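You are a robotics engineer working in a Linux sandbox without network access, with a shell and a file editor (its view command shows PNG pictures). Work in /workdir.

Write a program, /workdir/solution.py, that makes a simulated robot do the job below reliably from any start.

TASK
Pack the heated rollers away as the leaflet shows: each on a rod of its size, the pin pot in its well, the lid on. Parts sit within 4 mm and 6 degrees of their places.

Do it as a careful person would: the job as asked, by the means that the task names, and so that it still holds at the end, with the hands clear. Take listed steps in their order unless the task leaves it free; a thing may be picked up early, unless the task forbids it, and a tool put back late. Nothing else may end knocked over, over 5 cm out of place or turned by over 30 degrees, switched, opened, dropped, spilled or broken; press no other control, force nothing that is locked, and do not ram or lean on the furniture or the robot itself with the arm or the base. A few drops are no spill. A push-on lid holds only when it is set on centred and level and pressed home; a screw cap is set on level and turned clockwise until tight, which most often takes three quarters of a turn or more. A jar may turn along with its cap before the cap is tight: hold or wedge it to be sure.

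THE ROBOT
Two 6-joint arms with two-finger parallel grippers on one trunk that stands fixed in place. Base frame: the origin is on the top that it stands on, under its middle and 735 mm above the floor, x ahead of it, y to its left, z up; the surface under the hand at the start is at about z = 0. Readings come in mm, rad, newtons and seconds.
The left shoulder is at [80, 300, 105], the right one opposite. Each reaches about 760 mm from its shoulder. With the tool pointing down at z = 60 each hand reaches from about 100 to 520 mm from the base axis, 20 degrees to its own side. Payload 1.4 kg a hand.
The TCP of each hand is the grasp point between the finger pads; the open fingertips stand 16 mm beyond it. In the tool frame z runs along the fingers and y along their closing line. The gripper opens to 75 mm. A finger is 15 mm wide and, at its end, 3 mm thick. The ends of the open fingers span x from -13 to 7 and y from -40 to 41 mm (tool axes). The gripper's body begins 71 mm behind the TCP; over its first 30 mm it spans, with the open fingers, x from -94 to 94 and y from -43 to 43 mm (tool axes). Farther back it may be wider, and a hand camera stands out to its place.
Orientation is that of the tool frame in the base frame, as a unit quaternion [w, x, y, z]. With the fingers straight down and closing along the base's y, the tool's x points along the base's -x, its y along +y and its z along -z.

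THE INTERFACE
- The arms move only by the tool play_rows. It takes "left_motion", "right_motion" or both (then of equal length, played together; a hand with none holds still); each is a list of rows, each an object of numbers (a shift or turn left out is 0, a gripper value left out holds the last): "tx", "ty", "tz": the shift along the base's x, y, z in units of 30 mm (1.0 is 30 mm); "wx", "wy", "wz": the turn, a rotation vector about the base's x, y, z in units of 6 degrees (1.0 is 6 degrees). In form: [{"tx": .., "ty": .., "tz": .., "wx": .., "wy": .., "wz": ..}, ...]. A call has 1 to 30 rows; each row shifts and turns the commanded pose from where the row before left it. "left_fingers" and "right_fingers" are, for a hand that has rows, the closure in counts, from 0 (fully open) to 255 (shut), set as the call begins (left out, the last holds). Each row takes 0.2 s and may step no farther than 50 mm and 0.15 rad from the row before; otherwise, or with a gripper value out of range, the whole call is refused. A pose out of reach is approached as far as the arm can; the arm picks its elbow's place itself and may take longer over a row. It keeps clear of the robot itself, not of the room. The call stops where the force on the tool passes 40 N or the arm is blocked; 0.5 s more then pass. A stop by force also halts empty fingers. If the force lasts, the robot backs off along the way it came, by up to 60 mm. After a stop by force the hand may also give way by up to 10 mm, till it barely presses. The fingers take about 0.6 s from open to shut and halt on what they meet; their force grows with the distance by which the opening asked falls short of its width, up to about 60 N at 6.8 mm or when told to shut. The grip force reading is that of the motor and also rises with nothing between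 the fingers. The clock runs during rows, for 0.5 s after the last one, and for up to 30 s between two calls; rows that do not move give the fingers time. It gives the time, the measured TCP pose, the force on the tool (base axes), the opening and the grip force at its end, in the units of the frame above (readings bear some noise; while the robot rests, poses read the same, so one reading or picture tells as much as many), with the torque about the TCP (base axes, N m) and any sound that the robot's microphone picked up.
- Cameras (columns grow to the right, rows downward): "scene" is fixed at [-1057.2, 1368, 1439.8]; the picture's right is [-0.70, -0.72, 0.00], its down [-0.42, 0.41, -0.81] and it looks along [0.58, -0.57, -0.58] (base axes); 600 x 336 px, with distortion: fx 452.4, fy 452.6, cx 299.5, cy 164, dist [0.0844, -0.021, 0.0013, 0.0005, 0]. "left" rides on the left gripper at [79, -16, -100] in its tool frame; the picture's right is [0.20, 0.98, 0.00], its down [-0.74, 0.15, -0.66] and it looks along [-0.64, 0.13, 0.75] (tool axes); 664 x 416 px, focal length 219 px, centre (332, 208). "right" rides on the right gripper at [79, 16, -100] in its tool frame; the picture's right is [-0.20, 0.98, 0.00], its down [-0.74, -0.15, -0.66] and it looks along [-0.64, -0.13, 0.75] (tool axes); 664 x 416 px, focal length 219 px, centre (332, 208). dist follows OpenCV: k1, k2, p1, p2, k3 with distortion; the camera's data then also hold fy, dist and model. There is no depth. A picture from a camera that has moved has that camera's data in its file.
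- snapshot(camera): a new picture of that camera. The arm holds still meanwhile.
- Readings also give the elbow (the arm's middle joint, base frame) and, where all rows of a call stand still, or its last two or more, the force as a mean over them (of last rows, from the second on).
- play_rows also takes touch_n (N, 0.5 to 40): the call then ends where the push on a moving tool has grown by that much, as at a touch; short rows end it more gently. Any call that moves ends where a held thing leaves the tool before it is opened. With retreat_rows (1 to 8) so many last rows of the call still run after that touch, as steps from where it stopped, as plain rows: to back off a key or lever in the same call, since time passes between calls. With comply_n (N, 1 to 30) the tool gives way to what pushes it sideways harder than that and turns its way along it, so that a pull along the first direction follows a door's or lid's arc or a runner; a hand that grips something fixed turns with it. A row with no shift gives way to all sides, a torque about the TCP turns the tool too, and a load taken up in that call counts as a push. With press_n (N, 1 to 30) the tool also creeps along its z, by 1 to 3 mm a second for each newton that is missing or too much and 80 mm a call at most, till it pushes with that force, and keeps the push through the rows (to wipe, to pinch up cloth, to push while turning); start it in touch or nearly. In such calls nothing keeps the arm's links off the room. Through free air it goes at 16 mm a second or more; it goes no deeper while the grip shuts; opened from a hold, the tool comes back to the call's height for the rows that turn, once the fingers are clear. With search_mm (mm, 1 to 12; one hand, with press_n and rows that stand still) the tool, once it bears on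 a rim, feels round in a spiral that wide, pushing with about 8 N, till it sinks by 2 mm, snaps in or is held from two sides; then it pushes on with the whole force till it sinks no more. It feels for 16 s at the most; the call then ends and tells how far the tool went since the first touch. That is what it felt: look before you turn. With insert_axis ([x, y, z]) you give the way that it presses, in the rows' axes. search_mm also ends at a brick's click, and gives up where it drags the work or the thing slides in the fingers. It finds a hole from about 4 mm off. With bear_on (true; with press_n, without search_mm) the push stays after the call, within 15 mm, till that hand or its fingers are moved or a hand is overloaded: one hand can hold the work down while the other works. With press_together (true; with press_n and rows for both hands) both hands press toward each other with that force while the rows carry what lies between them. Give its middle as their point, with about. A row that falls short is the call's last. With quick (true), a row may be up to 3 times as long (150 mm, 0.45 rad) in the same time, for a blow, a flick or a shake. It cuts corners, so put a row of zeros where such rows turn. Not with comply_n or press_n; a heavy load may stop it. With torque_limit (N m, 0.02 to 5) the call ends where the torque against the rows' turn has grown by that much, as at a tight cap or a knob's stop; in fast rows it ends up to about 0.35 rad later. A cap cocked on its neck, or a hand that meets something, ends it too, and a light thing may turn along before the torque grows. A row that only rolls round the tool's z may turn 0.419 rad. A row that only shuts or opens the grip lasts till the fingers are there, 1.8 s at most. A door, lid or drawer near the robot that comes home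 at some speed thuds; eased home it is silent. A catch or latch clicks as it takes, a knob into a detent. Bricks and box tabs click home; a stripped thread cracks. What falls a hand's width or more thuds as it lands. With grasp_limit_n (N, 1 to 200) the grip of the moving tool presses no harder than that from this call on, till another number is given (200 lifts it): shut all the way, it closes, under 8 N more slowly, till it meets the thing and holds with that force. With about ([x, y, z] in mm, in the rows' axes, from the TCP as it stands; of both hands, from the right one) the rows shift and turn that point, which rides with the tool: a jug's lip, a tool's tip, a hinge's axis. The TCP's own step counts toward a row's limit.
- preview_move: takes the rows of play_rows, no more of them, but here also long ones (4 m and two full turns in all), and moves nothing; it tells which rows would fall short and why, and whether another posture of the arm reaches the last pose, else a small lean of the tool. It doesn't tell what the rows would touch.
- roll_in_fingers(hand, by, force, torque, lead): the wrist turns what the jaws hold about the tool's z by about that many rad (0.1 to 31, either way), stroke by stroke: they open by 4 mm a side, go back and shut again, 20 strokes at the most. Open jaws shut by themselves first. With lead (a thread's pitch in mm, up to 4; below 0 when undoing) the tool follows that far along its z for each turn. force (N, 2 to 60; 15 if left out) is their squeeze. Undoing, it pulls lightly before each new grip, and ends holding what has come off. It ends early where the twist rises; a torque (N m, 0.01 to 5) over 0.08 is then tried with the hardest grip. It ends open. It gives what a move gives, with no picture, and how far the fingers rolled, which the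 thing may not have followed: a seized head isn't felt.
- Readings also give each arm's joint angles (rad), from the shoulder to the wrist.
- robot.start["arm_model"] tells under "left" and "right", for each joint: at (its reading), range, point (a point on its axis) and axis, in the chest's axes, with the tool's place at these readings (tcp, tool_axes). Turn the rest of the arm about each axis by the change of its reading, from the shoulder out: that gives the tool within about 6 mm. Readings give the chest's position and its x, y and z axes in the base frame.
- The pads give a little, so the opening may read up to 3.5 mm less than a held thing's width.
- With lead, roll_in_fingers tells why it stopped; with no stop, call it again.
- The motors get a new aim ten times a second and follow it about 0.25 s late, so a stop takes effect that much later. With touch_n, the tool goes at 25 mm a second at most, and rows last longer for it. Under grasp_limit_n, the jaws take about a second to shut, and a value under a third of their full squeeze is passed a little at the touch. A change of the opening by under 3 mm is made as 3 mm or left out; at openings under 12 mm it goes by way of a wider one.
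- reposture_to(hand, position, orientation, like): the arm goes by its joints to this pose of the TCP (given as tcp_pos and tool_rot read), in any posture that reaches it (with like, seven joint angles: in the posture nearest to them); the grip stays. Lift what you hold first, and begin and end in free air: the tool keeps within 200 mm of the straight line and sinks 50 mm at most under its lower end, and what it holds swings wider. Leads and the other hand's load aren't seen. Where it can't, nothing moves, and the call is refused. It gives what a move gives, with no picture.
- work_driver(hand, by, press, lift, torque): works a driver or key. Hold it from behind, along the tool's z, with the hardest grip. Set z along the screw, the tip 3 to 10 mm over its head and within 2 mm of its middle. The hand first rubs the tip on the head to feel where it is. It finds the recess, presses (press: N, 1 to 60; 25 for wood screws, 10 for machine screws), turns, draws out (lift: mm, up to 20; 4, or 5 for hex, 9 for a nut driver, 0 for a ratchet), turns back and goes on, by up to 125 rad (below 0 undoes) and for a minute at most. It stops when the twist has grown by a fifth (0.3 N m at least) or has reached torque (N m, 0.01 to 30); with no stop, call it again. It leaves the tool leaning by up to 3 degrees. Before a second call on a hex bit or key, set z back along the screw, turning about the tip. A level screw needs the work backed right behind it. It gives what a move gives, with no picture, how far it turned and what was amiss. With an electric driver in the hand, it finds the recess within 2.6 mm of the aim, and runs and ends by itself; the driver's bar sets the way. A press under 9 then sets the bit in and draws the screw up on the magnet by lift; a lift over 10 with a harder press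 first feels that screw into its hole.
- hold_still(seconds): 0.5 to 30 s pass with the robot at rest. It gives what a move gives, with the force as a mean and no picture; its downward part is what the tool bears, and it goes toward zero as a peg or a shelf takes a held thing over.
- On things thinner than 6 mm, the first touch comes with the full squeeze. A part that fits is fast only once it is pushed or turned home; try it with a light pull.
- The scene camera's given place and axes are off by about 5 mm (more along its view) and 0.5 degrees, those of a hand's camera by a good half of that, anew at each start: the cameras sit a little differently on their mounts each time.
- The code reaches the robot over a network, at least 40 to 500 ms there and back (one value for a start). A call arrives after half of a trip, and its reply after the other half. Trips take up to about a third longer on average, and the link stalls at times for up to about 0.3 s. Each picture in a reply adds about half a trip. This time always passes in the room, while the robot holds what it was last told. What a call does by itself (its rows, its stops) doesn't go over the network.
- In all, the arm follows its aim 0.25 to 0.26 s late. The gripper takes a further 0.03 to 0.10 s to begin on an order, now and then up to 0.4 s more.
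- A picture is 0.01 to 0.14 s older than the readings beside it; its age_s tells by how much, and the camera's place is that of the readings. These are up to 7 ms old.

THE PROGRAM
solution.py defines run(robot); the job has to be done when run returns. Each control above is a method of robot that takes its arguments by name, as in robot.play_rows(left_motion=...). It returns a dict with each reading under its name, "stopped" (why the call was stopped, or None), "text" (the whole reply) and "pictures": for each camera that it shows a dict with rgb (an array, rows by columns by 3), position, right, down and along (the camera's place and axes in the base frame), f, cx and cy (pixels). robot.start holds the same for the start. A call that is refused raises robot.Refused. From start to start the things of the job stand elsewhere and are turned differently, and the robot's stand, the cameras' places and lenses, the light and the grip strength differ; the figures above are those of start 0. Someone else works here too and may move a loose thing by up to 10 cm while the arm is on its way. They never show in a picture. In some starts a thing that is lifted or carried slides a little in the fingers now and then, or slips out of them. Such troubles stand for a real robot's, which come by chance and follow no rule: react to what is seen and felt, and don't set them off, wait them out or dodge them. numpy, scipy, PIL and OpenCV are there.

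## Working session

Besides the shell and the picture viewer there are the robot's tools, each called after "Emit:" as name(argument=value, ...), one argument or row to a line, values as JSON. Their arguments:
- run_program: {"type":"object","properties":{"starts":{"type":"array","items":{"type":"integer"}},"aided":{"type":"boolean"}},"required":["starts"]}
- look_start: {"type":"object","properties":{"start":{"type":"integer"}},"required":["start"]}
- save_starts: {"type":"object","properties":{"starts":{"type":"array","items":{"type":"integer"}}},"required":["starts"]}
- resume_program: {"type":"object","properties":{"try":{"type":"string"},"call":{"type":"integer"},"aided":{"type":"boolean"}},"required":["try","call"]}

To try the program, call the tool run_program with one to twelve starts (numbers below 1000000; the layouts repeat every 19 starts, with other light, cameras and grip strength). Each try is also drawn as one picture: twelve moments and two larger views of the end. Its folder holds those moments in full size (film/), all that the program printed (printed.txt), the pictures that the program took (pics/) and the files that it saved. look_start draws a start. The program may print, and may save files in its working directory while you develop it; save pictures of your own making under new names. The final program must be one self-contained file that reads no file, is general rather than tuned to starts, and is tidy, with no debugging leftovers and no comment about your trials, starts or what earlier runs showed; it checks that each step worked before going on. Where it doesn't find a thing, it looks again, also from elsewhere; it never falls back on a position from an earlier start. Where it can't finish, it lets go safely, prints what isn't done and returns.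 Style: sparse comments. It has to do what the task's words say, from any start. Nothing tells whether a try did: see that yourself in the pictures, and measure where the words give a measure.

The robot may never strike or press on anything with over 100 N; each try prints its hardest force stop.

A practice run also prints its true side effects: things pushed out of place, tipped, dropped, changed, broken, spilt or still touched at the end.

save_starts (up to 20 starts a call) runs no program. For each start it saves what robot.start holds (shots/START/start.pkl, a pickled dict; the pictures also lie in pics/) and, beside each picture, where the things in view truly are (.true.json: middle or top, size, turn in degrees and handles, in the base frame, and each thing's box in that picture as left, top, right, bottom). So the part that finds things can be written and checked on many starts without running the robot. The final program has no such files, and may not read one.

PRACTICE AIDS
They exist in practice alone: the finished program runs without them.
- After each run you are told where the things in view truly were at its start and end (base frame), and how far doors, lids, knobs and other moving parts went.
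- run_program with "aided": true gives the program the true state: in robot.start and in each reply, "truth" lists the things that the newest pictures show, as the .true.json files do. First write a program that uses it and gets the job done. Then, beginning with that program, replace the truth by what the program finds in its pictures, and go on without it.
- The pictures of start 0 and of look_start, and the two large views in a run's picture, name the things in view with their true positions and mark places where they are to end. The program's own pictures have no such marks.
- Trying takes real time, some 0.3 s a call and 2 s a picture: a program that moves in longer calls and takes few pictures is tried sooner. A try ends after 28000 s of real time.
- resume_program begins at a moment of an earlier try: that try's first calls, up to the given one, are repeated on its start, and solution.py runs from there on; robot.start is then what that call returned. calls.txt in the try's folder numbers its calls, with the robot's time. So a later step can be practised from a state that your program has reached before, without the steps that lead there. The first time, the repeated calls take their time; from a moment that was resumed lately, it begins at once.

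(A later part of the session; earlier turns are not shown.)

```bash
cd /workdir && cat chart.py
```

```text
from arm import *
#--

# ---------------------------------------------------------------- keeping track


def level(T):
    """The pose that has the same place and heading as T, standing level on the table."""
    return pose(rot(UP * math.atan2(T[1, 0] - T[0, 1], T[0, 0] + T[1, 1])), T[:3, 3] * [1, 1, 0])


def steered(T, axis, about=None):
    """T turned the least way that brings its z axis along `axis`."""
    z = T[:3, 2]
    turn = unit(cross(z, axis)) * math.atan2(np.linalg.norm(cross(z, axis)), z @ axis)
    return twisted(T, np.concatenate([np.zeros(3), turn]), T[:3, 3] if about is None else about)


def pinched(T):
    """A pose in the tool frame, centred and squared as the pads leave it."""
    y, z = np.array([0, math.copysign(1, T[1, 1]), 0]), unit(T[:3, 2] * [1, 0, 1])
    return pose(np.column_stack([cross(y, z), y, z]), T[:3, 3] * [1, 0, 1])


def top_end(T):
    """The end of a round part's axis that points up."""
    return T[:3, 2] * (1 if T[2, 2] >= 0 else -1)


class Chart:
    """Where the things are and how far the arms are from their readings, in one Kalman filter."""

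    def __init__(self, arms):
        self.arms = arms
        self.parts = [Roller(size) for size in Roller.SIZES for _ in range(2)] + [Pot()]
        self.heater, self.tray, self.leaflet, self.lid = Heater(self.parts), Tray(), Leaflet(), Lid()
        self.things = [self.heater] + self.parts + [self.lid, self.tray, self.leaflet]
        self.slot, self.lost, self.fits = {}, set(self.things), {}
        for k, arm in enumerate(arms):
            self.slot[arm] = np.arange(12) + 12 * k
        for k, thing in enumerate(self.things):
            self.slot[thing] = np.arange(6) + 12 * len(arms) + 6 * k
        own = np.concatenate([Arm.OFFSET, Arm.PLAY]) ** 2
        self.P = np.diag(np.concatenate([own] * len(arms) + [np.ones(6 * len(self.things))]))

    def known(self):
        return [thing for thing in self.things if thing.T is not None]

    def loose(self):
        held = [arm.load for arm in self.arms]
        return [thing for thing in self.things if thing.seat is None and thing not in held]

    def free_seats(self, thing):
        return [seat for seat in thing.seats if not any(other.seat is seat for other in self.things)]

    def seat_at(self, thing, T):
        """The free seat that a thing with this pose is on, or None."""
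        for seat in self.free_seats(thing) if self.heater not in self.lost else []:
            local = inv(self.heater.T @ seat) @ T
            upright = abs(local[2, 2]) if isinstance(thing, Roller) else local[2, 2]
            aligned = min(upright, local[0, 0]) if thing is self.lid else upright
            if np.linalg.norm(local[:3, 3]) < 4 and aligned > math.cos(0.09):
                return seat
        return None

    def floor(self, xy):
        """Height of what a part would rest on."""
        z = np.zeros(np.shape(xy)[:-1])
        for thing, half, top in ((self.tray, Tray.HALF, Tray.FLOOR), (self.heater, (115, 64), Heater.PLATE)):
            if thing.T is not None:
                local = (xy - thing.T[:2, 3]) @ thing.T[:2, :2]
                z = np.where((np.abs(local) < half).all(-1), top, z)
        return z

    def resting(self, thing, T):
        """The nearest pose in which a thing rests properly."""
        if not isinstance(thing, Part):
            return level(T)
        z = T[:3, 2]
        standing = abs(z[2]) > 0.7
        T = steered(T, UP * np.sign(z[2]) if standing else unit(z * [1, 1, 0]))
        T[2, 3] = self.floor(T[:2, 3]) + (thing.half if standing else thing.radius)
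        return T

    def put(self, thing, T, shift, turn, rise=0.5, tilt=0.4):
        """Start a thing's estimate afresh, with these spreads."""
        slot = self.slot[thing]
        thing.T = T
        self.P[slot, :] = self.P[:, slot] = 0
        rise, tilt = (0.01, 0.01) if thing.plain else (rise, tilt)
        self.P[np.ix_(slot, slot)] = spread([shift, shift, rise], [tilt, tilt, turn])
        self.lost.discard(thing)
        self.follow_suit()

    def follow_suit(self):
        for arm in self.arms:
            if arm.load:
                arm.load.T = arm.tool @ arm.held
        for thing in self.things:
            if thing.seat is not None:
                thing.T = self.heater.T @ thing.seat

    def doubt(self, arm, thing, noise):
        """How the filter's state bears on where a thing shows in an arm's picture, and the spread of that."""
        H = np.zeros((6, len(self.P)))
        H[:, self.slot[arm]], H[:, self.slot[thing]] = -arm.slopes(thing.T[:3, 3]), np.eye(6)
        return H, H @ self.P @ H.T + spread(0.3 * noise, 0.15 * noise)

    def others(self, thing):
        """The other things whose places are known; what sits on the heater counts as part of it."""
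        return [other for other in self.known() if other is not thing and other not in self.lost
                and (other.seat is None or thing is not self.heater and self.heater not in self.lost)]

    def screens(self, thing):
        return [solid for other in self.others(thing) for solid in placed(other.T, other.screens)]

    def absorb(self, arm, view, thing, start, noise):
        """Fit a thing from a good first guess and update the filter with it, if it fits as expected."""
        H, C = self.doubt(arm, thing, noise)
        fit = refine(view, thing.outline, start, thing.T, C, self.screens(thing), blur=1.3)
        if fit.score < thing.sure or fit.mass < thing.least:
            return False
        x = twist_between(thing.T, fit.T, thing.T[:3, 3])
        if x @ np.linalg.solve(C, x) > 40:
            return False
        K = self.P @ H.T @ np.linalg.inv(C)
        gained, change = K @ (C - np.linalg.inv(np.linalg.inv(C) + fit.info)) @ K.T, K @ x
        if thing.plain:
            rest = np.delete(np.arange(len(change)), self.slot[thing])
            gained[np.ix_(rest, rest)] = change[rest] = 0
        self.P -= (gained + gained.T) / 2
        for other in self.arms:
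            other.error += change[self.slot[other]]
        for other in self.known():
            other.T = twisted(other.T, change[self.slot[other]], other.T[:3, 3])
        self.follow_suit()
        view.place(arm.tool, arm.mount)
        self.fits[thing] = fit
        self.lost.discard(thing)
        return True

    def adopt(self, arm, view, thing, fit, noise):
        """Take a thing to be where a fit found it: on a seat, at rest on the table, or propped up."""
        thing.seat = self.seat_at(thing, fit.T)
        if thing.seat is not None:
            self.fits[thing] = fit
            self.lost.discard(thing)
            self.follow_suit()
            return True
        before = thing.T, self.P.copy(), set(self.lost)
        rest = self.resting(thing, fit.T)
        self.put(thing, rest, 40, 30, 3 if self.tray.T is None else 0.5)
        if self.absorb(arm, view, thing, fit.T, noise) and self.fits[thing].score > 0.88 * fit.score:
            if thing is self.tray:
                for part in set(self.parts) & set(self.loose()) - self.lost:
                    self.put(part, self.resting(part, part.T), 4, 4)
            return True
        if thing.seats and self.trued(arm) and fit.score > thing.sure + 0.15 and -4 < fit.T[2, 3] - rest[2, 3] < 110:
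            self.put(thing, fit.T, 40, 30, 15, 25)
            if self.absorb(arm, view, thing, fit.T, noise):
                return True
        thing.T, self.P, self.lost = before
        self.fits.pop(thing, None)
        self.follow_suit()
        return False

    def tint(self, view, thing):
        """Where a thing's colour shows; the other known things are left out."""
        tint = thing.tint(view)
        for other in self.others(thing):
            behind = other is self.tray and thing is not self.leaflet or other is self.heater and isinstance(thing, Part)
            if not behind and (other is not self.lid or thing is not self.heater):
                for solid in placed(other.T, other.screens if other is self.leaflet else other.solids):
                    tint[view.covered(solid)] = np.nan
        return tint

    def trued(self, arm):
        """Whether the tilt of the arm's camera is known well."""
        J = arm.slopes(np.zeros(3))[3:5]
        return np.trace(J @ self.P[np.ix_(self.slot[arm], self.slot[arm])] @ J.T) < math.radians(1.5) ** 2

    def possible(self, thing, T):
        """A thing is on the table in front of the robot, and not where another one is."""
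        if T[0, 3] < 20 or thing.plain and T[2, 2] < 0.995:
            return False
        others = [other for other in self.others(thing) if other is not self.tray]
        if thing is self.tray:
            on_it = [p for p in others if isinstance(p, Part) and np.abs(apply(inv(T), p.T[:3, 3])[:2]).max() < 115]
            return len(on_it) > 1 if thing.T is None else gap(T, thing.T)[0] < 150
        if thing is self.leaflet and unit(T[:3, 3]) @ T[:3, 1] < 0.7:
            return False
        solids = [s for o in others for s in placed(o.T, o.solids)]
        return not solids or Room(solids).distance(apply(T, thing.inside)).min() > -7

    def seek(self, arm, view, thing, noise):
        """Search a whole picture for a thing."""
        tint, screens, best = self.tint(view, thing), self.screens(thing), NO_FIT
        if thing.plain and not self.trued(arm):
            return False
        floor = self.floor if isinstance(thing, Part) else lambda xy: 0.0
        for _, T in guesses(view, thing, tint, floor)[:4]:
            ray = T[:3, 3] - view.eye
            cov = spread(0.04 * np.ptp(thing.around, axis=0).max(), [3, 3, 8 if isinstance(thing, Part) else 6])
            cov[:3, :3] += np.outer(ray, ray) * 0.06 ** 2
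            for k in range(thing.turns):
                prior = T @ pose(rot(UP * math.pi * k))
                fit = hunt(view, thing.outline, prior, cov, screens, tries=1500, modes=3)
                if (fit.score > max(best.score, thing.sure + 0.1) and fit.traced.share > 0.45
                        and contrast(view, thing, fit.T[None], tint)[0] > 0.15 and self.possible(thing, fit.T)):
                    best = fit
        if thing.T is not None and self.heater not in self.lost:
            for seat in self.free_seats(thing):
                fit = hunt(view, thing.outline, self.heater.T @ seat, spread([3, 3, 12], [4, 4, 3]), screens)
                if fit.score > max(best.score - 0.05, thing.sure + 0.08) and fit.traced.share > 0.45:
                    best = fit
        return best.T is not None and self.adopt(arm, view, thing, best, noise)

    def track(self, arm, view, thing, noise, wanted):
        """Find a known thing where it was, or near there, or anywhere in the picture."""
        screens = self.screens(thing)
        share = Traced(view, thing.outline, thing.T, screens).share
        if not wanted and (share < 0.45 or np.linalg.norm(thing.T[:3, 3] - view.eye) > thing.sight):
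            return
        slot = np.ix_(self.slot[thing], self.slot[thing])
        self.P[slot] += spread([0.7, 0.7, 0], [0, 0, 0.3]) * (1 if wanted else 0.1)
        _, C = self.doubt(arm, thing, noise)
        fit = hunt(view, thing.outline, thing.T, C, screens, tries=500, modes=2)
        if fit.score < thing.sure + 0.15:
            wide = hunt(view, thing.outline, thing.T, C + spread([9, 9, 0], [0, 0, 5]), screens)
            if wide.score > fit.score + 0.1 and wide.mass > thing.least and self.adopt(arm, view, thing, wide, noise):
                return
        if fit.T is not None and self.absorb(arm, view, thing, fit.T, noise):
            return
        if (wanted or share > 0.7) and not self.seek(arm, view, thing, noise):
            if wanted or contrast(view, thing, thing.T[None], self.tint(view, thing))[0] < 0.06:
                self.lost.add(thing)

    def feel(self, arm, view):
        """Measure how the held thing sits in the fingers."""
        thing, screens = arm.load, self.screens(arm.load)
        prior, axes, fit = view.tool @ pinched(arm.held), np.kron(np.eye(2), view.tool[:3, :3]), NO_FIT
        for shift, turn, tries in (([2.5, 0.8, 2.5], [1.3, 4, 1.3], 1000), ([8, 1, 8], [2, 25, 2], 6000)):
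            if fit.score < thing.sure + 0.2:
                cov = axes @ spread(shift, turn, np.zeros(3), arm.held[:3, 3]) @ axes.T
                other = hunt(view, thing.outline, prior, cov, screens, tries)
                fit = other if other.score > fit.score + 0.05 else fit
        if fit.score >= thing.sure:
            arm.held, self.fits[thing] = inv(view.tool) @ fit.T, fit
            self.follow_suit()

    def seated(self, arm, thing):
        """Check in the last picture that a thing is on its seat; if not, it counts as loose again."""
        thing.seat = None
        fit = hunt(self.view, thing.outline, thing.T, spread([2, 2, 7], [3, 3, 2]), self.screens(thing))
        if fit.score < thing.sure or not self.adopt(arm, self.view, thing, fit, 1):
            self.lost.add(thing)
        return thing.seat is not None

    def look(self, arm, *wanted):
        """Take a picture and bring everything in it up to date; True if it shows all that is wanted."""
        view = arm.view()
        keep = math.exp(-np.abs(arm.q - arm.last_look).max() / 0.5) * 0.97
        arm.last_look, play = arm.q, self.slot[arm][6:]
        self.P[play, :] *= keep
        self.P[:, play] *= keep
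        self.P[play, play] += (1 - keep * keep) * Arm.PLAY ** 2
        arm.error[6:] *= keep
        view.place(arm.tool, arm.mount)
        self.view, self.fits = view, {}
        self.follow_suit()
        if arm.load:
            self.feel(arm, view)
        for thing in sorted(self.loose(), key=lambda thing: thing in wanted):
            noise = 1 if thing in wanted else 10 if thing.plain else 4
            if thing in self.lost:
                self.seek(arm, view, thing, noise)
            else:
                self.track(arm, view, thing, noise, thing in wanted)
        return all(thing in self.fits for thing in wanted)
```

```bash
cd /workdir && cat plan.py
```

```text
from chart import *
#--

# ---------------------------------------------------------------- planning

SAFE_HEIGHT = 116.0
FIXTURES = [box([0, 0, -500], [3000, 3000, 500]), drum([15, 0, 500], 48, 500),
            drum([60, 300, 70], 62, 70), drum([60, -300, 70], 62, 70)]


def hand_spheres(width, camera):
    """Spheres (x, y, z, radius) in the tool frame that fill the gripper and its camera."""
    spheres = []
    for z in (14.5, 7, 0, -8, -17, -28, -40, -52):
        r = np.interp(z, [-52, -17, 0], [11, 3.5, 1.5])
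        back = np.interp(z, [-52, -41, 10], [-55, -46, -13])
        for x in np.linspace(back + r, 8 - r, 3 if z > -20 else 4):
            spheres += [[x, s * (width / 2 + r), z, r] for s in (1, -1)]
    palm = grid(np.linspace(-83, -3, 6), np.linspace(-37, 37, 5), [-77, -100], [14])
    stalk = [[*(camera + s * np.array([-75, 0, -40])), 22 - 12 * s] for s in (0, 0.3, 0.6)]
    wrist = [[-44, 0, -135, 48], [-44, 0, -185, 48], [-44, 0, -235, 45]]
    return np.vstack([spheres, palm, stalk, wrist])


class Body:
    """An arm with a given opening and load, as spheres."""

    def __init__(self, arm, width, load=None, grasp=None):
        self.arm, self.chain = arm, arm.chain
        self.hand = hand_spheres(width, arm.mount[:3, 3])
        if load:
            self.hand = np.vstack([self.hand, np.insert(apply(inv(grasp), load.skin), 3, 1.0, axis=1)])
        elbow, wrist = self.chain.point[2:4]
        self.forearm = elbow + np.outer(np.linspace(0, 1, 5), wrist - elbow)
        self.radii = np.concatenate([self.hand[:, 3], np.full(5, 45.0)])

    @classmethod
    def of(cls, arm):
        """The arm with the opening and the load that it has now."""
        return cls(arm, arm.width, arm.load, arm.grasp if arm.load else None)

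    def points(self, q):
        frames = self.chain.frames(q)
        return np.vstack([apply(frames[-1] @ self.chain.home, self.hand[:, :3]), apply(frames[2], self.forearm)])

    def clearance(self, q, room):
        """Distance from the room's solids, and height above the table."""
        P = self.points(q)
        return (room.distance(P) - self.radii).min(), (P[:, 2] - self.radii).min()

    def cost(self, poses, room):
        """How awkward it is to take these poses."""
        path = []
        for T in poses:
            path.append(self.arm.solve(T, 0.06))
            if path[-1] is None:
                return math.inf
        clear = math.inf
        for q in path:
            clear = min(clear, self.clearance(q, room)[0])
            if clear < -0.5:
                return math.inf
        slack = min(self.chain.slack(q - self.arm.bias) for q in path)
        return 0.15 / slack + 12 / (clear + 2) + 0.3 * path[0][5] ** 2

    def raised(self, q, rng):
        """A random posture above the given one, or None."""
        T, kind = self.chain.forward(q), rng.integers(3)
        outward = (T[:3, 3] - self.chain.base) * [1, 1, 0]
        if kind == 0:
            q = q + rng.uniform([0, -0.5, -0.5, -0.3, 0, 0], [0, 0.05, 0.2, 0.4, 0, 0])
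            return q if self.chain.slack(q - self.arm.bias) > 0.06 else None
        if kind == 1:
            shift = UP * (max(130 - T[2, 3], 0) + rng.uniform(0, 110)) + unit(outward) * rng.uniform(-60, 20)
            turn = cross(unit(outward), UP) * rng.uniform(-0.2, 0.5)
            return self.arm.solve(twisted(T, np.concatenate([shift, turn]), T[:3, 3]), 0.06)
        bearing = math.degrees(math.atan2(outward[1], outward[0])) * self.arm.sign
        return self.arm.solve(self.arm.stance(*rng.uniform([bearing - 20, 180, 170, 5], [bearing + 20, 400, 270, 45])), 0.06)

    def route(self, goal, room):
        """Postures that lead to a goal clear of the room, rising away from both ends where that is possible."""
        start, rng = self.arm.joints, np.random.default_rng(0)
        places = np.array([self.chain.forward(q)[:2, 3] for q in (start, goal)])
        ends = np.array([self.clearance(q, room) for q in (start, goal)]) - [1.5, 3]

        def fits(q, wanted, slopes):
            away = np.maximum(np.linalg.norm(places - self.chain.forward(q)[:2, 3], axis=1) - 20, 0)
            return (self.clearance(q, room) >= np.minimum(wanted, (ends + np.outer(away, slopes)).min(0))).all()

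        def free(a, b, *limits):
            n = max(2, int(np.abs(b - a).max() / 0.03))
            shares = sorted((np.arange(n) + 0.5) / n, key=lambda s: abs(s - 0.5))
            return all(fits(a + (b - a) * s, *limits) for s in shares)

        for limits in (([18, SAFE_HEIGHT], [0.3, 0.8]), ([15, 0], [0.2, 0]), ([5, 0], [0, 0])):
            samples = [self.raised(start + (goal - start) * s, rng) for s in rng.uniform(-0.4, 1.4, 150).clip(0, 1)]
            nodes = np.array([start, goal] + [q for q in samples if q is not None and fits(q, *limits)][:70])
            length = (np.abs(nodes[:, None] - nodes) * [2, 2, 2, 1, 1, 0.5]).max(-1) + 0.1
            checked = set()
            while (way := shortest(length)) is not None:
                for i, j in zip(way, way[1:]):
                    if (i, j) not in checked and not free(nodes[i], nodes[j], *limits):
                        length[i, j] = length[j, i] = np.inf
                        break
                    checked.add((i, j))
                else:
                    return nodes[way[1:]]
        raise Setback(f'no free way for the {self.arm.side} arm')


def shortest(length):
    """The nodes on the shortest way from node 0 to node 1, or None."""
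    _, after = dijkstra(length, indices=1, return_predecessors=True)
    way = [0]
    while way[-1] > 1 or len(way) == 1:
        way.append(after[way[-1]])
    return way if way[-1] == 1 else None


Move = namedtuple('Move', 'cost arm T seat', defaults=(None, None, None))
NO_MOVE = Move(math.inf)
SPINS = [pose(rot(UP * a)) for a in np.arange(24) * math.pi / 12]


def above(T, rises):
    return [shifted(T, UP * rise) for rise in rises]


def cheapest(moves):
    return min(moves, key=lambda move: move.cost, default=NO_MOVE)


class Planner:
    """Chooses grasps and places. A grasp is the tool's pose in the frame of the thing held."""
    UPRIGHT_LEANS, LYING_LEANS, ODD_LEANS = (22, 12, 30, 37), (62, 57, -47), (0, -20, 50, 70, 90, -70, -90)
    RISES, LID_RISES = (0, 20, 45), (0, 10, 25, 40, 58, 76)

    def __init__(self, chart):
        self.chart, self.rng, self.whim = chart, np.random.default_rng(0), 0.0

    def varied(self, move):
        """After setbacks the costs are shaken up, so that the same way is not tried over and over."""
        return move._replace(cost=move.cost + self.whim * self.rng.random())

    def room(self, arm, *but, now=False):
        """What an arm has to keep clear of, with the other one as it is now or at rest."""
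        chart, solids = self.chart, list(FIXTURES)
        for thing in chart.known():
            if thing not in but and thing is not arm.load:
                solids += placed(thing.T, thing.solids)
        for other in chart.arms:
            if other is not arm:
                frames = other.chain.frames(other.joints if now else other.chain.solve(other.stance(*Arm.REST)))
                solids += placed(frames[-1] @ other.chain.home, [box([0, 0, -115], [97, 50, 130])])
                solids += [drum(apply(T, point), 55, 55) for T, point in zip(frames[1:4], other.chain.point[1:4])]
        return Room(solids)

    @staticmethod
    def grasp(part, lean):
        """A grasp near a part's top end; one from the side stays far enough back to clear the table."""
        back = (24 - part.radius) / math.sin(math.radians(abs(lean))) if abs(lean) > 45 else 0
        along = part.half - 13 if abs(lean) < 80 else 0
        return tool_pose(UP * along, 0, math.radians(lean)) @ pose(None, -UP * back)

    @staticmethod
    def opening(thing):
        return thing.girth + (15 if isinstance(thing, Part) else 28)

    @staticmethod
    def entry(part, seat):
        """How far above its seat a part is clear of the rods and rollers."""
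        return SAFE_HEIGHT - 4 - (seat[2, 3] - part.half)

    @staticmethod
    def turned(T):
        """The poses of a round part that look alike; a lying one's first has its x axis up."""
        if abs(T[2, 2]) < 0.9:
            y = unit(cross(T[:3, 2], UP))
            T = pose(np.column_stack([cross(y, T[:3, 2]), y, T[:3, 2]]), T[:3, 3])
        return [T @ spin for spin in SPINS]

    def pick(self, arm, part, T, lean, room):
        body, grasp = Body(arm, self.opening(part)), self.grasp(part, lean)
        ends = [T] if isinstance(part, Pot) and lean not in self.ODD_LEANS else [T, T @ FLIP]
        tools = [like @ grasp for end in ends for like in self.turned(end)]
        return cheapest(self.varied(Move(body.cost(above(tool, self.RISES), room) + 3 * tool[2, 1] ** 2, arm, tool))
                        for tool in tools if tool[2, 2] < -0.65 and abs(tool[2, 1]) < 0.55)

    def place(self, arm, part, grasp, T, rises, room):
        body, tools = Body(arm, part.girth + 10), [like @ grasp for like in self.turned(T)]
        return cheapest(self.varied(Move(body.cost(above(tool, rises), room), arm, tool))
                        for tool in tools if tool[2, 2] < -0.2 and abs(tool[2, 1]) < 0.2)

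    def insertion(self, arm, part, grasp, room):
        tilt, moves = math.degrees(math.acos(-grasp[2, 2])), []
        for seat in self.chart.free_seats(part) if tilt < 44 else []:
            top = self.entry(part, seat)
            move = self.place(arm, part, grasp, self.chart.heater.T @ seat, (0, top, top / 2), room)
            moves.append(move._replace(seat=seat, cost=move.cost + ((math.copysign(tilt, -grasp[2, 0]) - 22) / 12) ** 2))
        return cheapest(moves)

    def spots(self, part, size):
        """Places on the table or the tray that are free this far around, the handiest first."""
        chart = self.chart
        xy = grid(np.arange(140, 441, 25), np.arange(-375, 376, 25))
        floor = chart.floor(xy)
        solids = FIXTURES[1:]
        for thing in chart.known():
            if thing is not part:
                solids += placed(thing.T, thing.solids[thing is chart.tray:])
        free = Room(solids).distance(np.column_stack([xy, floor + 8])) - size
        detour = sum(np.linalg.norm(xy - thing.T[:2, 3], axis=1) for thing in (part, chart.heater))
        cost = detour / 250 + 40 / np.maximum(free, 1)
        return [(cost[i], np.append(xy[i], floor[i])) for i in np.argsort(cost) if free[i] > 18 and floor[i] < Heater.PLATE]

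    def standing(self, arm, part, grasp, rooms, memo):
        """The best spot to stand a part on, so that it can be taken from there to its seat."""
        if not memo:
            ways = [(self.insertion(a, part, self.grasp(part, lean), rooms[a]).cost, a, lean)
                    for a in self.chart.arms for lean in self.UPRIGHT_LEANS]
            memo['ways'] = sorted((way for way in ways if way[0] < math.inf), key=lambda way: way[0])[:3]
            memo['spots'] = self.spots(part, part.radius) if memo['ways'] else []
        moves = []
        for k, (cost, spot) in enumerate(memo['spots']):
            T = pose(None, spot + UP * part.half)
            down = self.place(arm, part, grasp, T, self.RISES, rooms[arm])
            if down.cost < math.inf:
                if k not in memo:
                    memo[k] = min(c + self.pick(a, part, T, lean, rooms[a]).cost for c, a, lean in memo['ways'])
                if memo[k] < math.inf:
                    moves.append(down._replace(cost=down.cost + memo[k] + cost))
            if len(moves) == 12:
                break
        return cheapest(moves)

    def lying(self, arm, part, grasp, rooms):
        """The best way to lay a part down, so that it can be taken by its end and stood up."""
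        moves = []
        for cost, spot in self.spots(part, part.half + 15)[:40]:
            for spin in SPINS[::2]:
                T = shifted(spin @ part.rests[1], spot + UP * 4)
                down = self.place(arm, part, grasp, T, self.RISES, rooms[arm])
                if down.cost < math.inf:
                    again = min(self.pick(a, part, T, self.LYING_LEANS[0], rooms[a]).cost for a in self.chart.arms)
                    moves += [down._replace(cost=down.cost + again + cost + 10)] if again < math.inf else []
            if len(moves) > 12:
                break
        return cheapest(moves)

    def onward(self, arm, part, grasp, rooms, memo, lay):
        """Where an arm best takes a part: onto a seat, or to a spot for a better grasp."""
        move = self.insertion(arm, part, grasp, rooms[arm])
        if move.cost > 4 + self.whim:
            move = cheapest([move, self.standing(arm, part, grasp, rooms, memo)])
        return self.lying(arm, part, grasp, rooms) if lay and move.cost == math.inf else move

    def fetch(self, part):
        """The best way to pick a part up; odd grasps only where the usual ones lead nowhere."""
        arms, memo, best = self.chart.arms, {}, NO_MOVE
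        rooms = {arm: self.room(arm, part) for arm in arms}
        for leans in (self.UPRIGHT_LEANS + self.LYING_LEANS, self.ODD_LEANS):
            picks = [self.pick(arm, part, part.T, lean, rooms[arm]) for arm in arms for lean in leans]
            for move in sorted(picks, key=lambda move: move.cost):
                if move.cost + 0.5 < best.cost:
                    grasp = self.by_top(part, inv(part.T) @ move.T)
                    lay = leans is self.ODD_LEANS and best.cost == math.inf
                    then = self.onward(move.arm, part, grasp, rooms, memo, lay)
                    best = cheapest([best, move._replace(cost=move.cost + then.cost + 1.5 * (grasp[2, 0] > 0.1))])
            if best.cost < math.inf:
                break
        return best

    @staticmethod
    def by_top(part, grasp):
        """A grasp with the end that is held as a roller's top, turned to close along y."""
        if grasp[2, 3] < 0 and isinstance(part, Roller):
            grasp = FLIP @ grasp
        return pose(rot(UP * math.atan2(grasp[0, 1], grasp[1, 1]))) @ grasp

    def deliver(self, arm):
        rooms = {a: self.room(a, arm.load) for a in self.chart.arms}
        return self.onward(arm, arm.load, self.by_top(arm.load, arm.grasp), rooms, {}, True)

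    def lid_way(self, arm, T, grasp, rises):
        """Tool poses that hold the lid this high over a pose, its far side tipped up as the reach needs; the least tip."""
        axis = T[:3, 0] * (1 if (T[:3, 3] - arm.chain.base) @ T[:3, 1] > 0 else -1)
        tip, tips, poses = 0.0, [], []
        for rise in rises:
            while True:
                tipped = twisted(T, np.concatenate([UP * Lid.HALF[1] * math.sin(tip), axis * tip]), T[:3, 3])
                tool = shifted(tipped @ grasp, UP * rise)
                if tip > 0.65 or arm.solve(tool, 0.065) is not None:
                    break
                tip += 0.025
            tips.append(tip)
            poses.append(tool)
        return poses, tips[0]

    def lid_place(self, arm, grasp, room):
        body, moves = Body(arm, 30), []
        for seat in Lid.seats:
            poses, tip = self.lid_way(arm, self.chart.heater.T @ seat, grasp, self.LID_RISES)
            if tip < 0.2:
                moves.append(Move(body.cost(poses, room) + 60 * tip + gap(poses[0], poses[-1])[1], arm, poses[-1], seat))
        return cheapest(moves)

    def lid_fetch(self):
        lid, moves = self.chart.lid, []
        for arm in self.chart.arms:
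            body, room = Body(arm, self.opening(lid)), self.room(arm, lid)
            for lean in range(-30, 41, 5):
                grasp = tool_pose(UP * (Lid.TOP + 21.5), 0, math.radians(lean))
                then = self.lid_place(arm, grasp, room).cost + ((lean - 10) / 15) ** 2
                for spin in SPINS[::12]:
                    poses, tip = self.lid_way(arm, lid.T @ spin, grasp, (0, 30, 60))
                    if tip < 0.2:
                        moves.append(self.varied(Move(body.cost(poses, room) + 40 * tip + then, arm, poses[0])))
        return cheapest(moves)
```

```bash
cd /workdir && cat job.py dbg.py
```

```text
from plan import *
#--

# ---------------------------------------------------------------- the job

# Places to look from: side, bearing (degrees, outward), distance from the arm's foot, height, lean.
FIRST_VIEWS = [('left', -35, 230, 195, 12), ('left', -35, 330, 215, 20), ('left', 25, 220, 195, 10),
               ('right', -50, 300, 210, 20), ('right', -15, 190, 190, 8)]
MORE_VIEWS = [(side, bearing, *stance) for side in ('left', 'right') for bearing in (-72, -45, -15, 20, 55)
              for stance in ((200, 190, 8), (370, 205, 22))]
GRIP_N = {'pin pot': 18, 'lid': 45}


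class Job:
    def __init__(self, robot):
        self.robot, self.arms = robot, {side: Arm(robot, side) for side in ('left', 'right')}
        self.chart = Chart(list(self.arms.values()))
        self.planner = Planner(self.chart)
        self.setbacks, self.sought, self.taken_from = 0, set(), None

    # Moving about

    def travel(self, arm, T):
        goal = arm.solve(T, 0.0)
        if goal is None:
            raise Setback(f'the {arm.side} arm does not reach that far')
        self.expect(arm, arm.follow(Body.of(arm).route(goal, self.planner.room(arm, now=True))))

    def expect(self, arm, done=True):
        """Make sure that a move ended as planned and that the load is still held."""
        why = arm.reply['stopped'] or 'out of reach'
        if arm.load and not done:
            arm.pause(1)
        if arm.load and arm.width < arm.load.girth - 7:
            thing, arm.load = arm.load, None
            thing.T = self.chart.resting(thing, arm.tool @ arm.held)
            self.chart.lost.add(thing)
            raise Setback(f'the {thing.name} has slipped out of the fingers')
        if not done:
            raise Setback(f'the {arm.side} arm was stopped: {why}')

    @staticmethod
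    def over(arm, T, rise=45):
        """The pose that far above T, leaning outward if the reach needs it."""
        axis = cross(unit((T[:3, 3] - arm.chain.base) * [1, 1, 0]), UP)
        for tip in np.arange(0, 0.5, 0.03):
            high = twisted(T, np.concatenate([UP * rise, axis * tip]), T[:3, 3])
            if arm.solve(high, 0.05) is not None:
                break
        return high

    @staticmethod
    def withdraw(arm, height):
        """Go straight up, as far as the arm reaches."""
        for rise in range(height, 0, -5):
            if arm.solve(shifted(arm.tool, UP * rise)) is not None:
                return arm.line(shifted(arm.tool, UP * rise), step=12)
        return True

    def rest(self, arm):
        T = arm.stance(*Arm.REST)
        if gap(arm.tool, T)[0] > 25:
            self.travel(arm, T)

    def take_turn(self, arm):
        for other in self.arms.values():
            if other is not arm:
                self.rest(other)

    # Looking

    def need(self, arm, *things):
        """Look, and look once more if need be, for things that have to be in view."""
        self.expect(arm)
        if not (self.chart.look(arm, *things) or self.chart.look(arm, *things)):
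            missing = [thing.name for thing in things if thing not in self.chart.fits]
            arm.pause(0.4)
            self.expect(arm)
            raise Setback(f'the {" and the ".join(missing)} cannot be seen where expected')

    def look_from(self, side, *stance):
        arm = self.arms[side]
        self.take_turn(arm)
        self.travel(arm, arm.stance(*stance))
        self.chart.look(arm)

    def survey(self):
        for arm in self.arms.values():
            arm.line(twisted(arm.tool, np.array([-20, 0, 70, 0, -0.35, 0]), arm.tool[:3, 3]))
        for view in FIRST_VIEWS:
            self.attempt(self.look_from, *view)

    def search(self, needed):
        """Look from more and more places for what is lost; for things not needed yet, in one round only."""
        chart, views = self.chart, list(MORE_VIEWS)
        while True:
            lost = [thing for thing in chart.things if thing in chart.lost and (thing.T is None or not thing.plain)]
            self.sought &= set(lost)
            lost = [thing for thing in lost if thing in needed or thing not in self.sought]
            if not lost or not views:
                break
            if lost[0].T is not None:
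                views.sort(key=lambda view: gap(self.arms[view[0]].stance(*view[1:]), lost[0].T)[0])
            self.attempt(self.look_from, *views.pop(0))
        self.sought |= set(lost)

    def confirm(self, arm, *things):
        """Look whether things sit on their seats."""
        self.need(arm, self.chart.heater)
        astray = [thing.name for thing in things if not self.chart.seated(arm, thing)]
        if astray:
            raise Setback(f'the {" and the ".join(astray)} cannot be seen to sit in place')

    def inspect(self):
        """Check from above that all parts are seated."""
        heater = self.chart.heater.T[:3, 3]
        arm = min(self.arms.values(), key=lambda arm: np.linalg.norm(heater - arm.chain.base))
        x, y, _ = heater - arm.chain.base
        self.take_turn(arm)
        self.travel(arm, arm.stance(math.degrees(math.atan2(y, x)) * arm.sign, np.clip(math.hypot(x, y), 200, 400), 185, 20))
        self.confirm(arm, *self.chart.parts)

    # Handling

    def pick(self, move, thing):
        arm, grasp, planned = move.arm, inv(thing.T) @ move.T, thing.T
        self.take_turn(arm)
        arm.grip(Planner.opening(thing))
        self.travel(arm, self.over(arm, move.T))
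        for close in (False, True):
            self.need(arm, thing)
            T = self.carried_along(thing, planned) @ grasp
            if gap(T, move.T)[0] > 20 or gap(T, move.T)[1] > 0.3 or thing.seat is not None:
                raise Setback(f'the {thing.name} is not where it was')
            if arm.solve(T, 0) is None or Body.of(arm).clearance(arm.solve(T, 0), self.planner.room(arm, thing))[0] < -3:
                raise Setback(f'there is no room to take the {thing.name}')
            self.expect(arm, arm.reach(T, step=5, touch_n=14) if close else arm.reach(self.over(arm, T, 30), step=15))
        arm.held, self.taken_from = pinched(inv(arm.tool) @ thing.T), arm.tool
        arm.grip(0, GRIP_N.get(thing.name, 25))
        if not -5 < arm.width - thing.girth < 4:
            self.release(arm, thing)
            raise Setback(f'the fingers missed the {thing.name}')
        arm.load = thing
        self.expect(arm, self.withdraw(arm, 40))
        self.need(arm, thing)

    @staticmethod
    def carried_along(thing, planned):
        """A thing's present pose, chosen among its like poses to be nearest to the planned one."""
        if isinstance(thing, Part):
            axis = thing.T[:3, 2] * math.copysign(1, thing.T[:3, 2] @ planned[:3, 2])
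            return pose(steered(planned, axis)[:3, :3], thing.T[:3, 3])
        return min((thing.T @ spin for spin in SPINS[::12]), key=lambda T: gap(T, planned)[1])

    def release(self, arm, thing):
        arm.grip(max(thing.girth, arm.width) + 10)
        arm.load = None
        self.withdraw(arm, 45)

    @staticmethod
    def aligned(arm, place, axis=UP):
        """The tool pose that holds its part along an axis, with its middle at a place."""
        T = arm.tool @ arm.held
        return pose(steered(T, axis * math.copysign(1, T[:3, 2] @ axis))[:3, :3], place) @ arm.grasp

    def lay_off(self, arm, T):
        """Lower the load until it rests, at about this tool pose, and let go."""
        thing = arm.load
        arm.line(shifted(T, UP * 6), step=4, touch_n=14)
        arm.lower(shifted(T, -UP * 8), 5, 2)
        self.expect(arm)
        self.chart.put(thing, self.chart.resting(thing, arm.tool @ arm.held), 3, 1)
        self.release(arm, thing)
        self.need(arm, thing)

    def set_down(self, move):
        arm, part = move.arm, move.arm.load
        T = move.T @ inv(Planner.by_top(part, arm.grasp))
        self.take_turn(arm)
        self.travel(arm, shifted(move.T, UP * 45))
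        self.need(arm, part)
        self.expect(arm, arm.reach(self.aligned(arm, T[:3, 3] + UP * 16, T[:3, 2]), step=10))
        self.need(arm, part)
        T = self.chart.resting(part, T)
        if self.planner.room(arm).distance(apply(T, part.skin) + UP * 12).min() < 4:
            raise Setback(f'the place for the {part.name} is not free')
        self.lay_off(arm, self.aligned(arm, T[:3, 3], T[:3, 2]))

    def put_back(self, arm):
        """Return the load to where it was taken from."""
        self.take_turn(arm)
        self.travel(arm, self.over(arm, self.taken_from, 60))
        self.lay_off(arm, self.taken_from)

    def offset(self, arm, seat):
        """Where the lower end of the held part is, from where it ends up on its seat; and its tilt."""
        part = arm.load
        axis = top_end(part.T)
        return part.T[:3, 3] + (UP - axis) * part.half - (self.chart.heater.T @ seat)[:3, 3], math.acos(min(axis[2], 1))

    def centre(self, arm, seat, rise, within):
        """Bring the held part to hang upright over its seat, by eye."""
        for _ in range(6):
            goal = (self.chart.heater.T @ seat)[:3, 3]
            self.expect(arm, arm.line(self.aligned(arm, goal + UP * rise), step=10))
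            self.need(arm, self.chart.heater, arm.load)
            away, tilt = self.offset(arm, seat)
            if math.hypot(*away[:2]) > 15:
                raise Setback('the heater is not where it was')
            if math.hypot(*away[:2]) < within and tilt < 0.03 * within:
                break

    def insert(self, move):
        arm, part, seat, heater = move.arm, move.arm.load, move.seat, self.chart.heater
        rim = (Heater.WELL_TOP if isinstance(part, Pot) else Heater.ROD_TOP) - (seat[2, 3] - part.half)
        entry, planned, held = Planner.entry(part, seat), heater.T @ seat, arm.held
        self.take_turn(arm)
        self.travel(arm, self.over(arm, move.T, entry + 12))
        self.need(arm, heater, part)
        if gap(heater.T @ seat, planned)[0] > 20:
            raise Setback('the heater is not where it was')
        if abs(held[:3, 2] @ arm.held[:3, 2]) < math.cos(0.15):
            raise Setback(f'the {part.name} has turned in the fingers')
        if entry > rim + 25:
            self.centre(arm, seat, entry, 2.5)
        for _ in range(4):
            self.centre(arm, seat, rim + 5, 1)
            arm.line(self.aligned(arm, (heater.T @ seat)[:3, 3] + UP * (rim - 9)), step=2, free=False, touch_n=12)
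            self.need(arm, heater, part)
            away, _ = self.offset(arm, seat)
            if away[2] < rim - 4 and math.hypot(*away[:2]) < 8:
                break
            self.expect(arm, self.withdraw(arm, 15))
        else:
            raise Setback(f'the {part.name} does not go in')
        arm.lower(self.aligned(arm, (heater.T @ seat)[:3, 3] - UP), 10, 4)
        self.expect(arm)
        part.seat = seat
        self.release(arm, part)
        self.confirm(arm, part)

    def cover(self, move):
        arm, lid, heater = move.arm, self.chart.lid, self.chart.heater
        planned = heater.T

        def way(rise):
            return self.planner.lid_way(arm, heater.T @ move.seat, arm.grasp, [rise])[0][0]

        def look():
            self.need(arm, heater, lid)
            if gap(heater.T, planned)[0] > 20:
                raise Setback('the heater is not where it was')

        self.take_turn(arm)
        self.travel(arm, move.T)
        look()
        for rise in (76, 58, 40, 25):
            self.expect(arm, arm.line(way(rise), step=6, touch_n=14))
            look()
        for _ in range(5):
            self.expect(arm, arm.line(way(11), step=4))
            look()
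            if np.abs(apply(lid.T, lid.skin) - apply(way(11) @ arm.held, lid.skin)).max() < 1.3:
                break
        arm.lower(shifted(way(0), -UP * 10), 12, 2)
        self.expect(arm)
        lid.seat = move.seat
        self.release(arm, lid)
        self.confirm(arm, lid)

    # The order of work

    def missing(self):
        return [thing for thing in self.chart.parts + [self.chart.lid] if thing.seat is None]

    def holder(self):
        return next((arm for arm in self.arms.values() if arm.load), None)

    def deliver(self, arm):
        self.search([self.chart.heater])
        self.expect(arm)
        move = NO_MOVE
        if arm.load is self.chart.lid and self.chart.heater not in self.chart.lost:
            move = self.planner.lid_place(arm, arm.grasp, self.planner.room(arm))
        elif self.chart.heater not in self.chart.lost:
            move = self.planner.deliver(arm)
        if move.cost == math.inf:
            self.put_back(arm)
            raise Setback('there was no way to the heater')
        if arm.load is self.chart.lid:
            return self.cover(move)
        return self.set_down(move) if move.seat is None else self.insert(move)

    def advance(self):
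        """Do the next step that the state of things calls for."""
        chart = self.chart
        if self.holder():
            return self.deliver(self.holder())
        # A part that will not be had is left for later.
        parts = [part for part in chart.parts if part.seat is None]
        name = parts[self.setbacks // 6 % len(parts)].name if parts else 'lid'
        alike = [thing for thing in self.missing() if thing.name == name]
        self.search([chart.heater] + (alike if set(alike) <= chart.lost else []))
        if chart.heater in chart.lost:
            raise Setback('the heater cannot be found')
        if any(thing.seat is not None for thing in alike):
            return None
        if not parts:
            self.inspect()
        for thing in sorted((t for t in alike if t not in chart.lost), key=lambda thing: -abs(thing.T[2, 2])):
            move = self.planner.fetch(thing) if parts else self.planner.lid_fetch()
            if move.cost < math.inf:
                return self.pick(move, thing)
        chart.lost.update(alike)
        raise Setback(f'no {name} can be taken')

    def attempt(self, step, *args):
        """Try a step; after a setback, bring the hands up out of harm's way."""
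        try:
            step(*args)
            return True
        except (Setback, self.robot.Refused, np.linalg.LinAlgError) as setback:
            print(f'Setback: {setback}.')
        for arm in self.arms.values():
            low = Body.of(arm).points(arm.joints)[:, 2].min()
            with suppress(Setback, self.robot.Refused):
                self.withdraw(arm, int(min(SAFE_HEIGHT - 5 - low, 80)))
        return False

    def finish(self):
        arm = self.holder()
        if arm and not self.attempt(self.put_back, arm) and arm.load:
            self.attempt(self.lay_off, arm, shifted(arm.tool, UP * (self.taken_from[2, 3] - arm.tool[2, 3])))
        for arm in self.arms.values():
            self.attempt(self.rest, arm)
        if self.missing():
            print('Not put in place: ' + ', '.join(thing.name for thing in self.missing()) + '.')
        else:
            print('The rollers and the pin pot are packed and the lid is on.')

    def run(self):
        self.attempt(self.survey)
        fewest = len(self.missing())
        for _ in range(100):
            if not self.missing() or self.setbacks > 13:
                break
            self.setbacks += not self.attempt(self.advance)
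            if len(self.missing()) < fewest:
                self.setbacks, fewest = 0, len(self.missing())
            self.planner.whim = min(max(self.setbacks - 1, 0), 4)
        self.finish()


def run(robot):
    Job(robot).run()

import pickle,copy,time,sys,io,builtins
np.set_printoptions(suppress=True,linewidth=200,precision=1)
LOG=[];TXT=[]
NAME={'heater':'roller heater','tray':'roller tray','leaflet':'roller leaflet','lid':'roller heater lid','pin pot':'hair pin pot'}
def note(*a): TXT.append(' '.join(map(str,a)))
def print(*a):
    note('!!',*a); builtins.print('#%d'%len(LOG),*a)
class Spy:
    def __init__(s,r): s.r=r;s.start=r.start;s.Refused=r.Refused;s.truth=None;s.pic=None
    def snapshot(s,**k):
        r=s.r.snapshot(**k);s.truth=r.get('truth');s.pic=r['pictures'][k['camera']];return r
    def __getattr__(s,n): return getattr(s.r,n)
def tpos(truth,th):
    c=[np.array(t['centre']) for t in truth or [] if t['name']==(NAME.get(th.name) or th.name.replace(' ',' hair '))]
    return min(c,key=lambda c:np.linalg.norm(c-th.T[:3,3])) if c else None
def light(fits): return [dict(name=th.name,T=f.T,uv=f.traced.uv,m=f.traced.match(),score=f.score) for th,f in fits.items() if f.T is not None]
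_look=Chart.look
def look(self,arm,*wanted):
    state=dict(P=self.P.copy(),err=[a.error.copy() for a in self.arms],q=[a.q.copy() for a in self.arms],last=[a.last_look for a in self.arms],width=arm.width,
        T=[t.T for t in self.things],seat=[t.seat for t in self.things],lost=[t in self.lost for t in self.things],bracket=[a.bracket for a in self.arms],mount=[a.mount for a in self.arms],
        load=[self.things.index(a.load) if a.load else None for a in self.arms],held=[a.held for a in self.arms],wanted=[self.things.index(t) for t in wanted])
    t=time.time();r=_look(self,arm,*wanted);spy=arm.robot
    LOG.append(dict(hand=arm.side,state=state,pic={k:v for k,v in spy.pic.items() if k!='rgb'},truth=spy.truth,fits=light(self.fits),tag=sys._getframe(2).f_code.co_name))
    s=''
    for th in wanted:
        if th in self.fits:
            c=tpos(spy.truth,th);s+=' %s %.2f/%d %s'%(th.name[:3],self.fits[th].score,self.fits[th].mass,th.T[:3,3])+('' if c is None else ' tru%s'%c)
            if th is arm.load:
                G=inv(arm.grasp);s+=' inhand %s %s'%(G[:3,3],np.degrees([np.arctan2(G[0,2],abs(G[2,2])),np.arcsin(G[1,2])]))
        else: s+=' %s MISSING'%th.name
    note('#%d'%(len(LOG)-1),LOG[-1]['tag'],arm.side[0],s,'LOST '+','.join(t.name[:3] for t in self.lost) if self.lost else '')
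    return r
Chart.look=look
_play=Arm.play
def play(self,aims,**k):
    r=_play(self,aims,**k);f=sys._getframe(1);chain=[]
    while f and f.f_code.co_name not in('advance','run','attempt','deliver'): chain.append(f.f_code.co_name);f=f.f_back
    extra=[l for l in self.reply['text'].split('\n') if not l.startswith(('clock','left_','right_','chest','left joints','right joints','truth'))]
    T=self.chain.forward(self.q)
    note('   ',self.side[0],'<'.join([c for c in chain if c not in('follow','line','wrapped')][:2]),len(aims),'err',T[:3,3]-aims[-1][:3,3],'F',np.array(self.reply[self.side+'_force']),'w',self.width,self.reply[self.side+'_grasp_force'],'t',self.reply['clock'],*[e[:200] for e in extra])
    return r
Arm.play=play
_off=Job.offset
def offset(self,arm,seat):
    r=_off(self,arm,seat);note('      away',r[0],'tilt %.1f'%np.degrees(r[1]));return r
Job.offset=offset
_seated=Chart.seated
def seated(self,arm,th):
    T=th.T;r=_seated(self,arm,th);f=self.fits.get(th)
    if f: LOG[-1]['fits']+=light({th:f})
    note('      seated',th.name,r,f and ('%.2f'%f.score,f.T[:3,3]-T[:3,3],round(float(np.degrees(np.arccos(min(1,f.T[2,2])))),1)));return r
Chart.seated=seated
def run(robot):
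    try:
        job=Job(Spy(robot));note([(a.gauged,(inv(a.bracket)@a.mount)[:3,3]) for a in job.arms.values()]);job.run()
    finally:
        pickle.dump(LOG,open('log.pkl','wb'));open('log.txt','w').write('\n'.join(TXT)+'\n')
```

```bash
cd /workdir && cat rep.py restore.py t_plan.py multi.py show.py sub.py; ls runs
```

```text
import pickle,sys,re,glob,numpy as np
np.set_printoptions(suppress=True,precision=1,linewidth=200)
for run in [r for a in sys.argv[1:] for r in sorted(glob.glob('runs/'+a+'*'))]:
    try: L=pickle.load(open(run+'/log.pkl','rb'));txt=open(run+'/log.txt').read()
    except Exception as e: print(run,e);continue
    F=[np.linalg.norm(np.array(m.split(),float)) for m in re.findall(r' F \[(.*?)\]',txt)]
    stops=re.findall(r'    [lr] (\S+) .* t [\d.]+ (\S.{0,75})',txt)
    odd=[s for s in stops if 'changed by as much' not in s[1] and 'force on the tool changed' not in s[1]]
    print(run,'looks',len(L),'maxF %.0f'%max(F),'touch',sorted(set(s[0] for s in stops if s not in odd)),odd)
    last={};out=[]
    for i,l in enumerate(L):
        st=l['state'];held=[x for x in st['load'] if x is not None]
        for t in l['truth'] or []:
            if not re.search('roller|pin pot',t['name']): continue
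            c=np.array(t['centre']);key=t['name']
            old=last.setdefault(key,[])
            if 'hair' not in key:
                if old and np.abs(c-old[0][1]).max()>1.5 and not(key.endswith('lid') and (8 in held or st['seat'][8] is not None)): out.append('%s #%d..%d %s'%(key[7:],old[0][0],i,c-old[0][1]))
                last[key]=[(i,c)]
            elif c[2]<36 and l['tag'] not in('set_down','lay_off'):
                near=[o for o in old if np.abs(c-o[1]).max()<25]
                if near and np.abs(c-near[0][1]).max()>2.5: out.append('%s #%d..%d %s'%(key[:5],near[0][0],i,c-near[0][1]))
                last[key]=[o for o in old if not any(o is n for n in near)]+[(i,c)]
    if out: print('    moved:',*out,sep=' | ')
from tools import *
from job import *
np.set_printoptions(suppress=True,linewidth=200,precision=2)
class Fake:
    def __init__(s,st): s.start=st;s.pic=None
    def snapshot(s,camera): return {'pictures':{camera:s.pic}}
def restore(run,i,look=True,L=None):
    L=L or load(run);l=L[i];st=l['state']
    robot=Fake(start(l['start']%19));job=Job(robot);c=job.chart
    c.P=st['P'].copy()
    for k,a in enumerate(c.arms):
        a.error=st['err'][k].copy();a.q=st['q'][k];a.last_look=st['last'][k];a.bracket=st['bracket'][k];a.mount=st['mount'][k];a.gauged=1;a.looks=1e9
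        a.load=None if st['load'][k] is None else c.things[st['load'][k]];a.held=st['held'][k]
    arm=job.arms[l['hand']];arm.width=st['width']
    for t,T,seat in zip(c.things,st['T'],st['seat']):
        t.T=T;t.seat=seat
        if seat is not None: t.seat=min(t.seats,key=lambda s:sum(gap(s,seat)))
    c.lost={t for t,x in zip(c.things,st['lost']) if x}
    robot.pic=l['pic']
    if look: c.look(arm,*[c.things[k] for k in st['wanted']])
    return job,arm
from tools import *
from plan import *
import time,sys
np.set_printoptions(suppress=True,linewidth=220,precision=2)
class Rob: pass
NAME={'heater':'roller heater','tray':'roller tray','leaflet':'roller leaflet','lid':'roller heater lid','pin pot':'hair pin pot'}
def setup(s):
    r=Rob();r.start=start(s);arms=[Arm(r,'left'),Arm(r,'right')];ch=Chart(arms);n={}
    for th in ch.things:
        name=NAME.get(th.name) or th.name.replace(' ',' hair ');k=n[name]=n.get(name,-1)+1
        T=true_pose(s,name,k);ch.put(th,ch.resting(th,T) if ch.tray.T is not None else T,1,1)
    for a in arms:
        hd=a.sign*.5;a.q=a.chain.solve(tool_pose(a.chain.base*[1,1,0]+[230*np.cos(hd),230*np.sin(hd),200],hd,.3))
    return arms,ch,Planner(ch)
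def desc(m):
    if m.arm is None: return 'NONE'
    z=m.T[:3,2];x=m.T[:3,0];lean=np.degrees(np.arctan2(-x[2],-z[2]))
    return '%s%.0f/%.1f'%(m.arm.side[0],lean,m.cost)
if __name__=='__main__':
  for s in map(int,sys.argv[1:]):
    arms,ch,pl=setup(s);t=time.time();out=[]
    for name,seats in [(k+' roller',[pose(None,[x,y,75.3]) for y in(31,-31)]) for k,(x,r) in Heater.RODS.items()]+[('pin pot',[pose(None,[81,0,70.6])])]:
        for part in sorted([p for p in ch.parts if p.name==name],key=lambda p:-abs(p.T[2,2])):
            o=name[:3]+':'
            for hop in range(3):
                m=pl.fetch(part);o+=desc(m)
                if m.arm is None: break
                a=m.arm;a.load=part;a.held=inv(m.T)@part.T
                d=pl.deliver(a);a.load=None;T=d.T@a.held
                if d.seat is not None:
                    part.seat=d.seat;seats=[x for x in seats if x is not d.seat];ch.follow_suit();break
                part.T=T;o+='>(%d,%d)'%tuple(T[:2,3])
            out.append(o)
    print(s,' '.join(out),'lid',desc(pl.lid_fetch()),'%.0fs'%(time.time()-t))
from tools import *
import sys
def tile(run,i,crop=None,L={}):
    if run not in L: L[run]=load('runs/'+run)
    l=L[run][i];s=1 if crop is None else 2
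    im=cv2.resize(l['pic']['rgb'],None,fx=s,fy=s,interpolation=cv2.INTER_CUBIC)
    for f in l['fits']:
        for uv,k in zip(f['uv'],f['m']): cv2.circle(im,tuple(int(v) for v in (uv+.5)*s),s-1,(0,255,0) if k>.4 else (255,0,0),-1)
    im=np.ascontiguousarray(im[::-1,::-1])
    if crop: im=np.ascontiguousarray(im[crop[1]*2:crop[3]*2,crop[0]*2:crop[2]*2])
    cv2.putText(im,'%s #%d %s'%(run,i,l['tag']),(5,20),0,.6,(255,255,0),2);return im
if __name__=='__main__':
    ims=[]
    for a in sys.argv[1:]:
        run,idx=a.split(':');ims+=[tile(run,int(i.rstrip('c')),(166,160,498,368) if i.endswith('c') else None) for i in idx.split(',')]
    sheet(ims,min(3,len(ims)),'v/a.png',.85)
from tools import *
import sys
def show(run,idx,cols=4,scale=.72,crop=None):
    L=load(run);ims=[]
    for i in idx:
        l=L[i];s=1 if crop is None else 2
        im=cv2.resize(l['pic']['rgb'],None,fx=s,fy=s,interpolation=cv2.INTER_CUBIC)
        for f in l['fits']:
            for uv,k in zip(f['uv'],f['m']): cv2.circle(im,tuple(int(v) for v in (uv+.5)*s),s-1,(0,255,0) if k>.4 else (255,0,0),-1)
        im=np.ascontiguousarray(im[::-1,::-1])
        if crop: im=np.ascontiguousarray(im[crop[1]*2:crop[3]*2,crop[0]*2:crop[2]*2])
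        cv2.putText(im,'%d %s'%(i%len(L),l['tag']),(5,20),0,.7,(255,255,0),2);ims.append(im)
    sheet(ims,cols,'v/a.png',scale)
if __name__=='__main__':
    idx=eval(sys.argv[2])
    if len(sys.argv)>3: show(sys.argv[1],idx,min(len(idx),3),.8,(150,120,514,416))
    else: show(sys.argv[1],idx,min(len(idx),3),.8 if len(idx)>3 else 1)
def sub(f,a,b,n=1):
    s=open(f).read();assert s.count(a)>=1,(f,a);open(f,'w').write(s.replace(a,b) if n==0 else s.replace(a,b,n))
def between(f,a,b,new):
    s=open(f).read();i=s.index(a);j=s.index(b,i) if b else len(s);open(f,'w').write(s[:i]+new+s[j:])
002_start1
003_start4
004_start4
005_start0
005_start1
005_start10
005_start11
005_start13
005_start16
005_start17
005_start2
005_start3
005_start5
005_start7
005_start9
006_start0
006_start1
007_start8
008_start8
009_start0
009_start8
010_start0
010_start1
010_start2
010_start3
010_start4
010_start5
011_start1
011_start2
011_start3
011_start4
011_start5
011_start6
013_start7
014_start7
015_start10
015_start11
015_start12
015_start13
015_start14
015_start9
```

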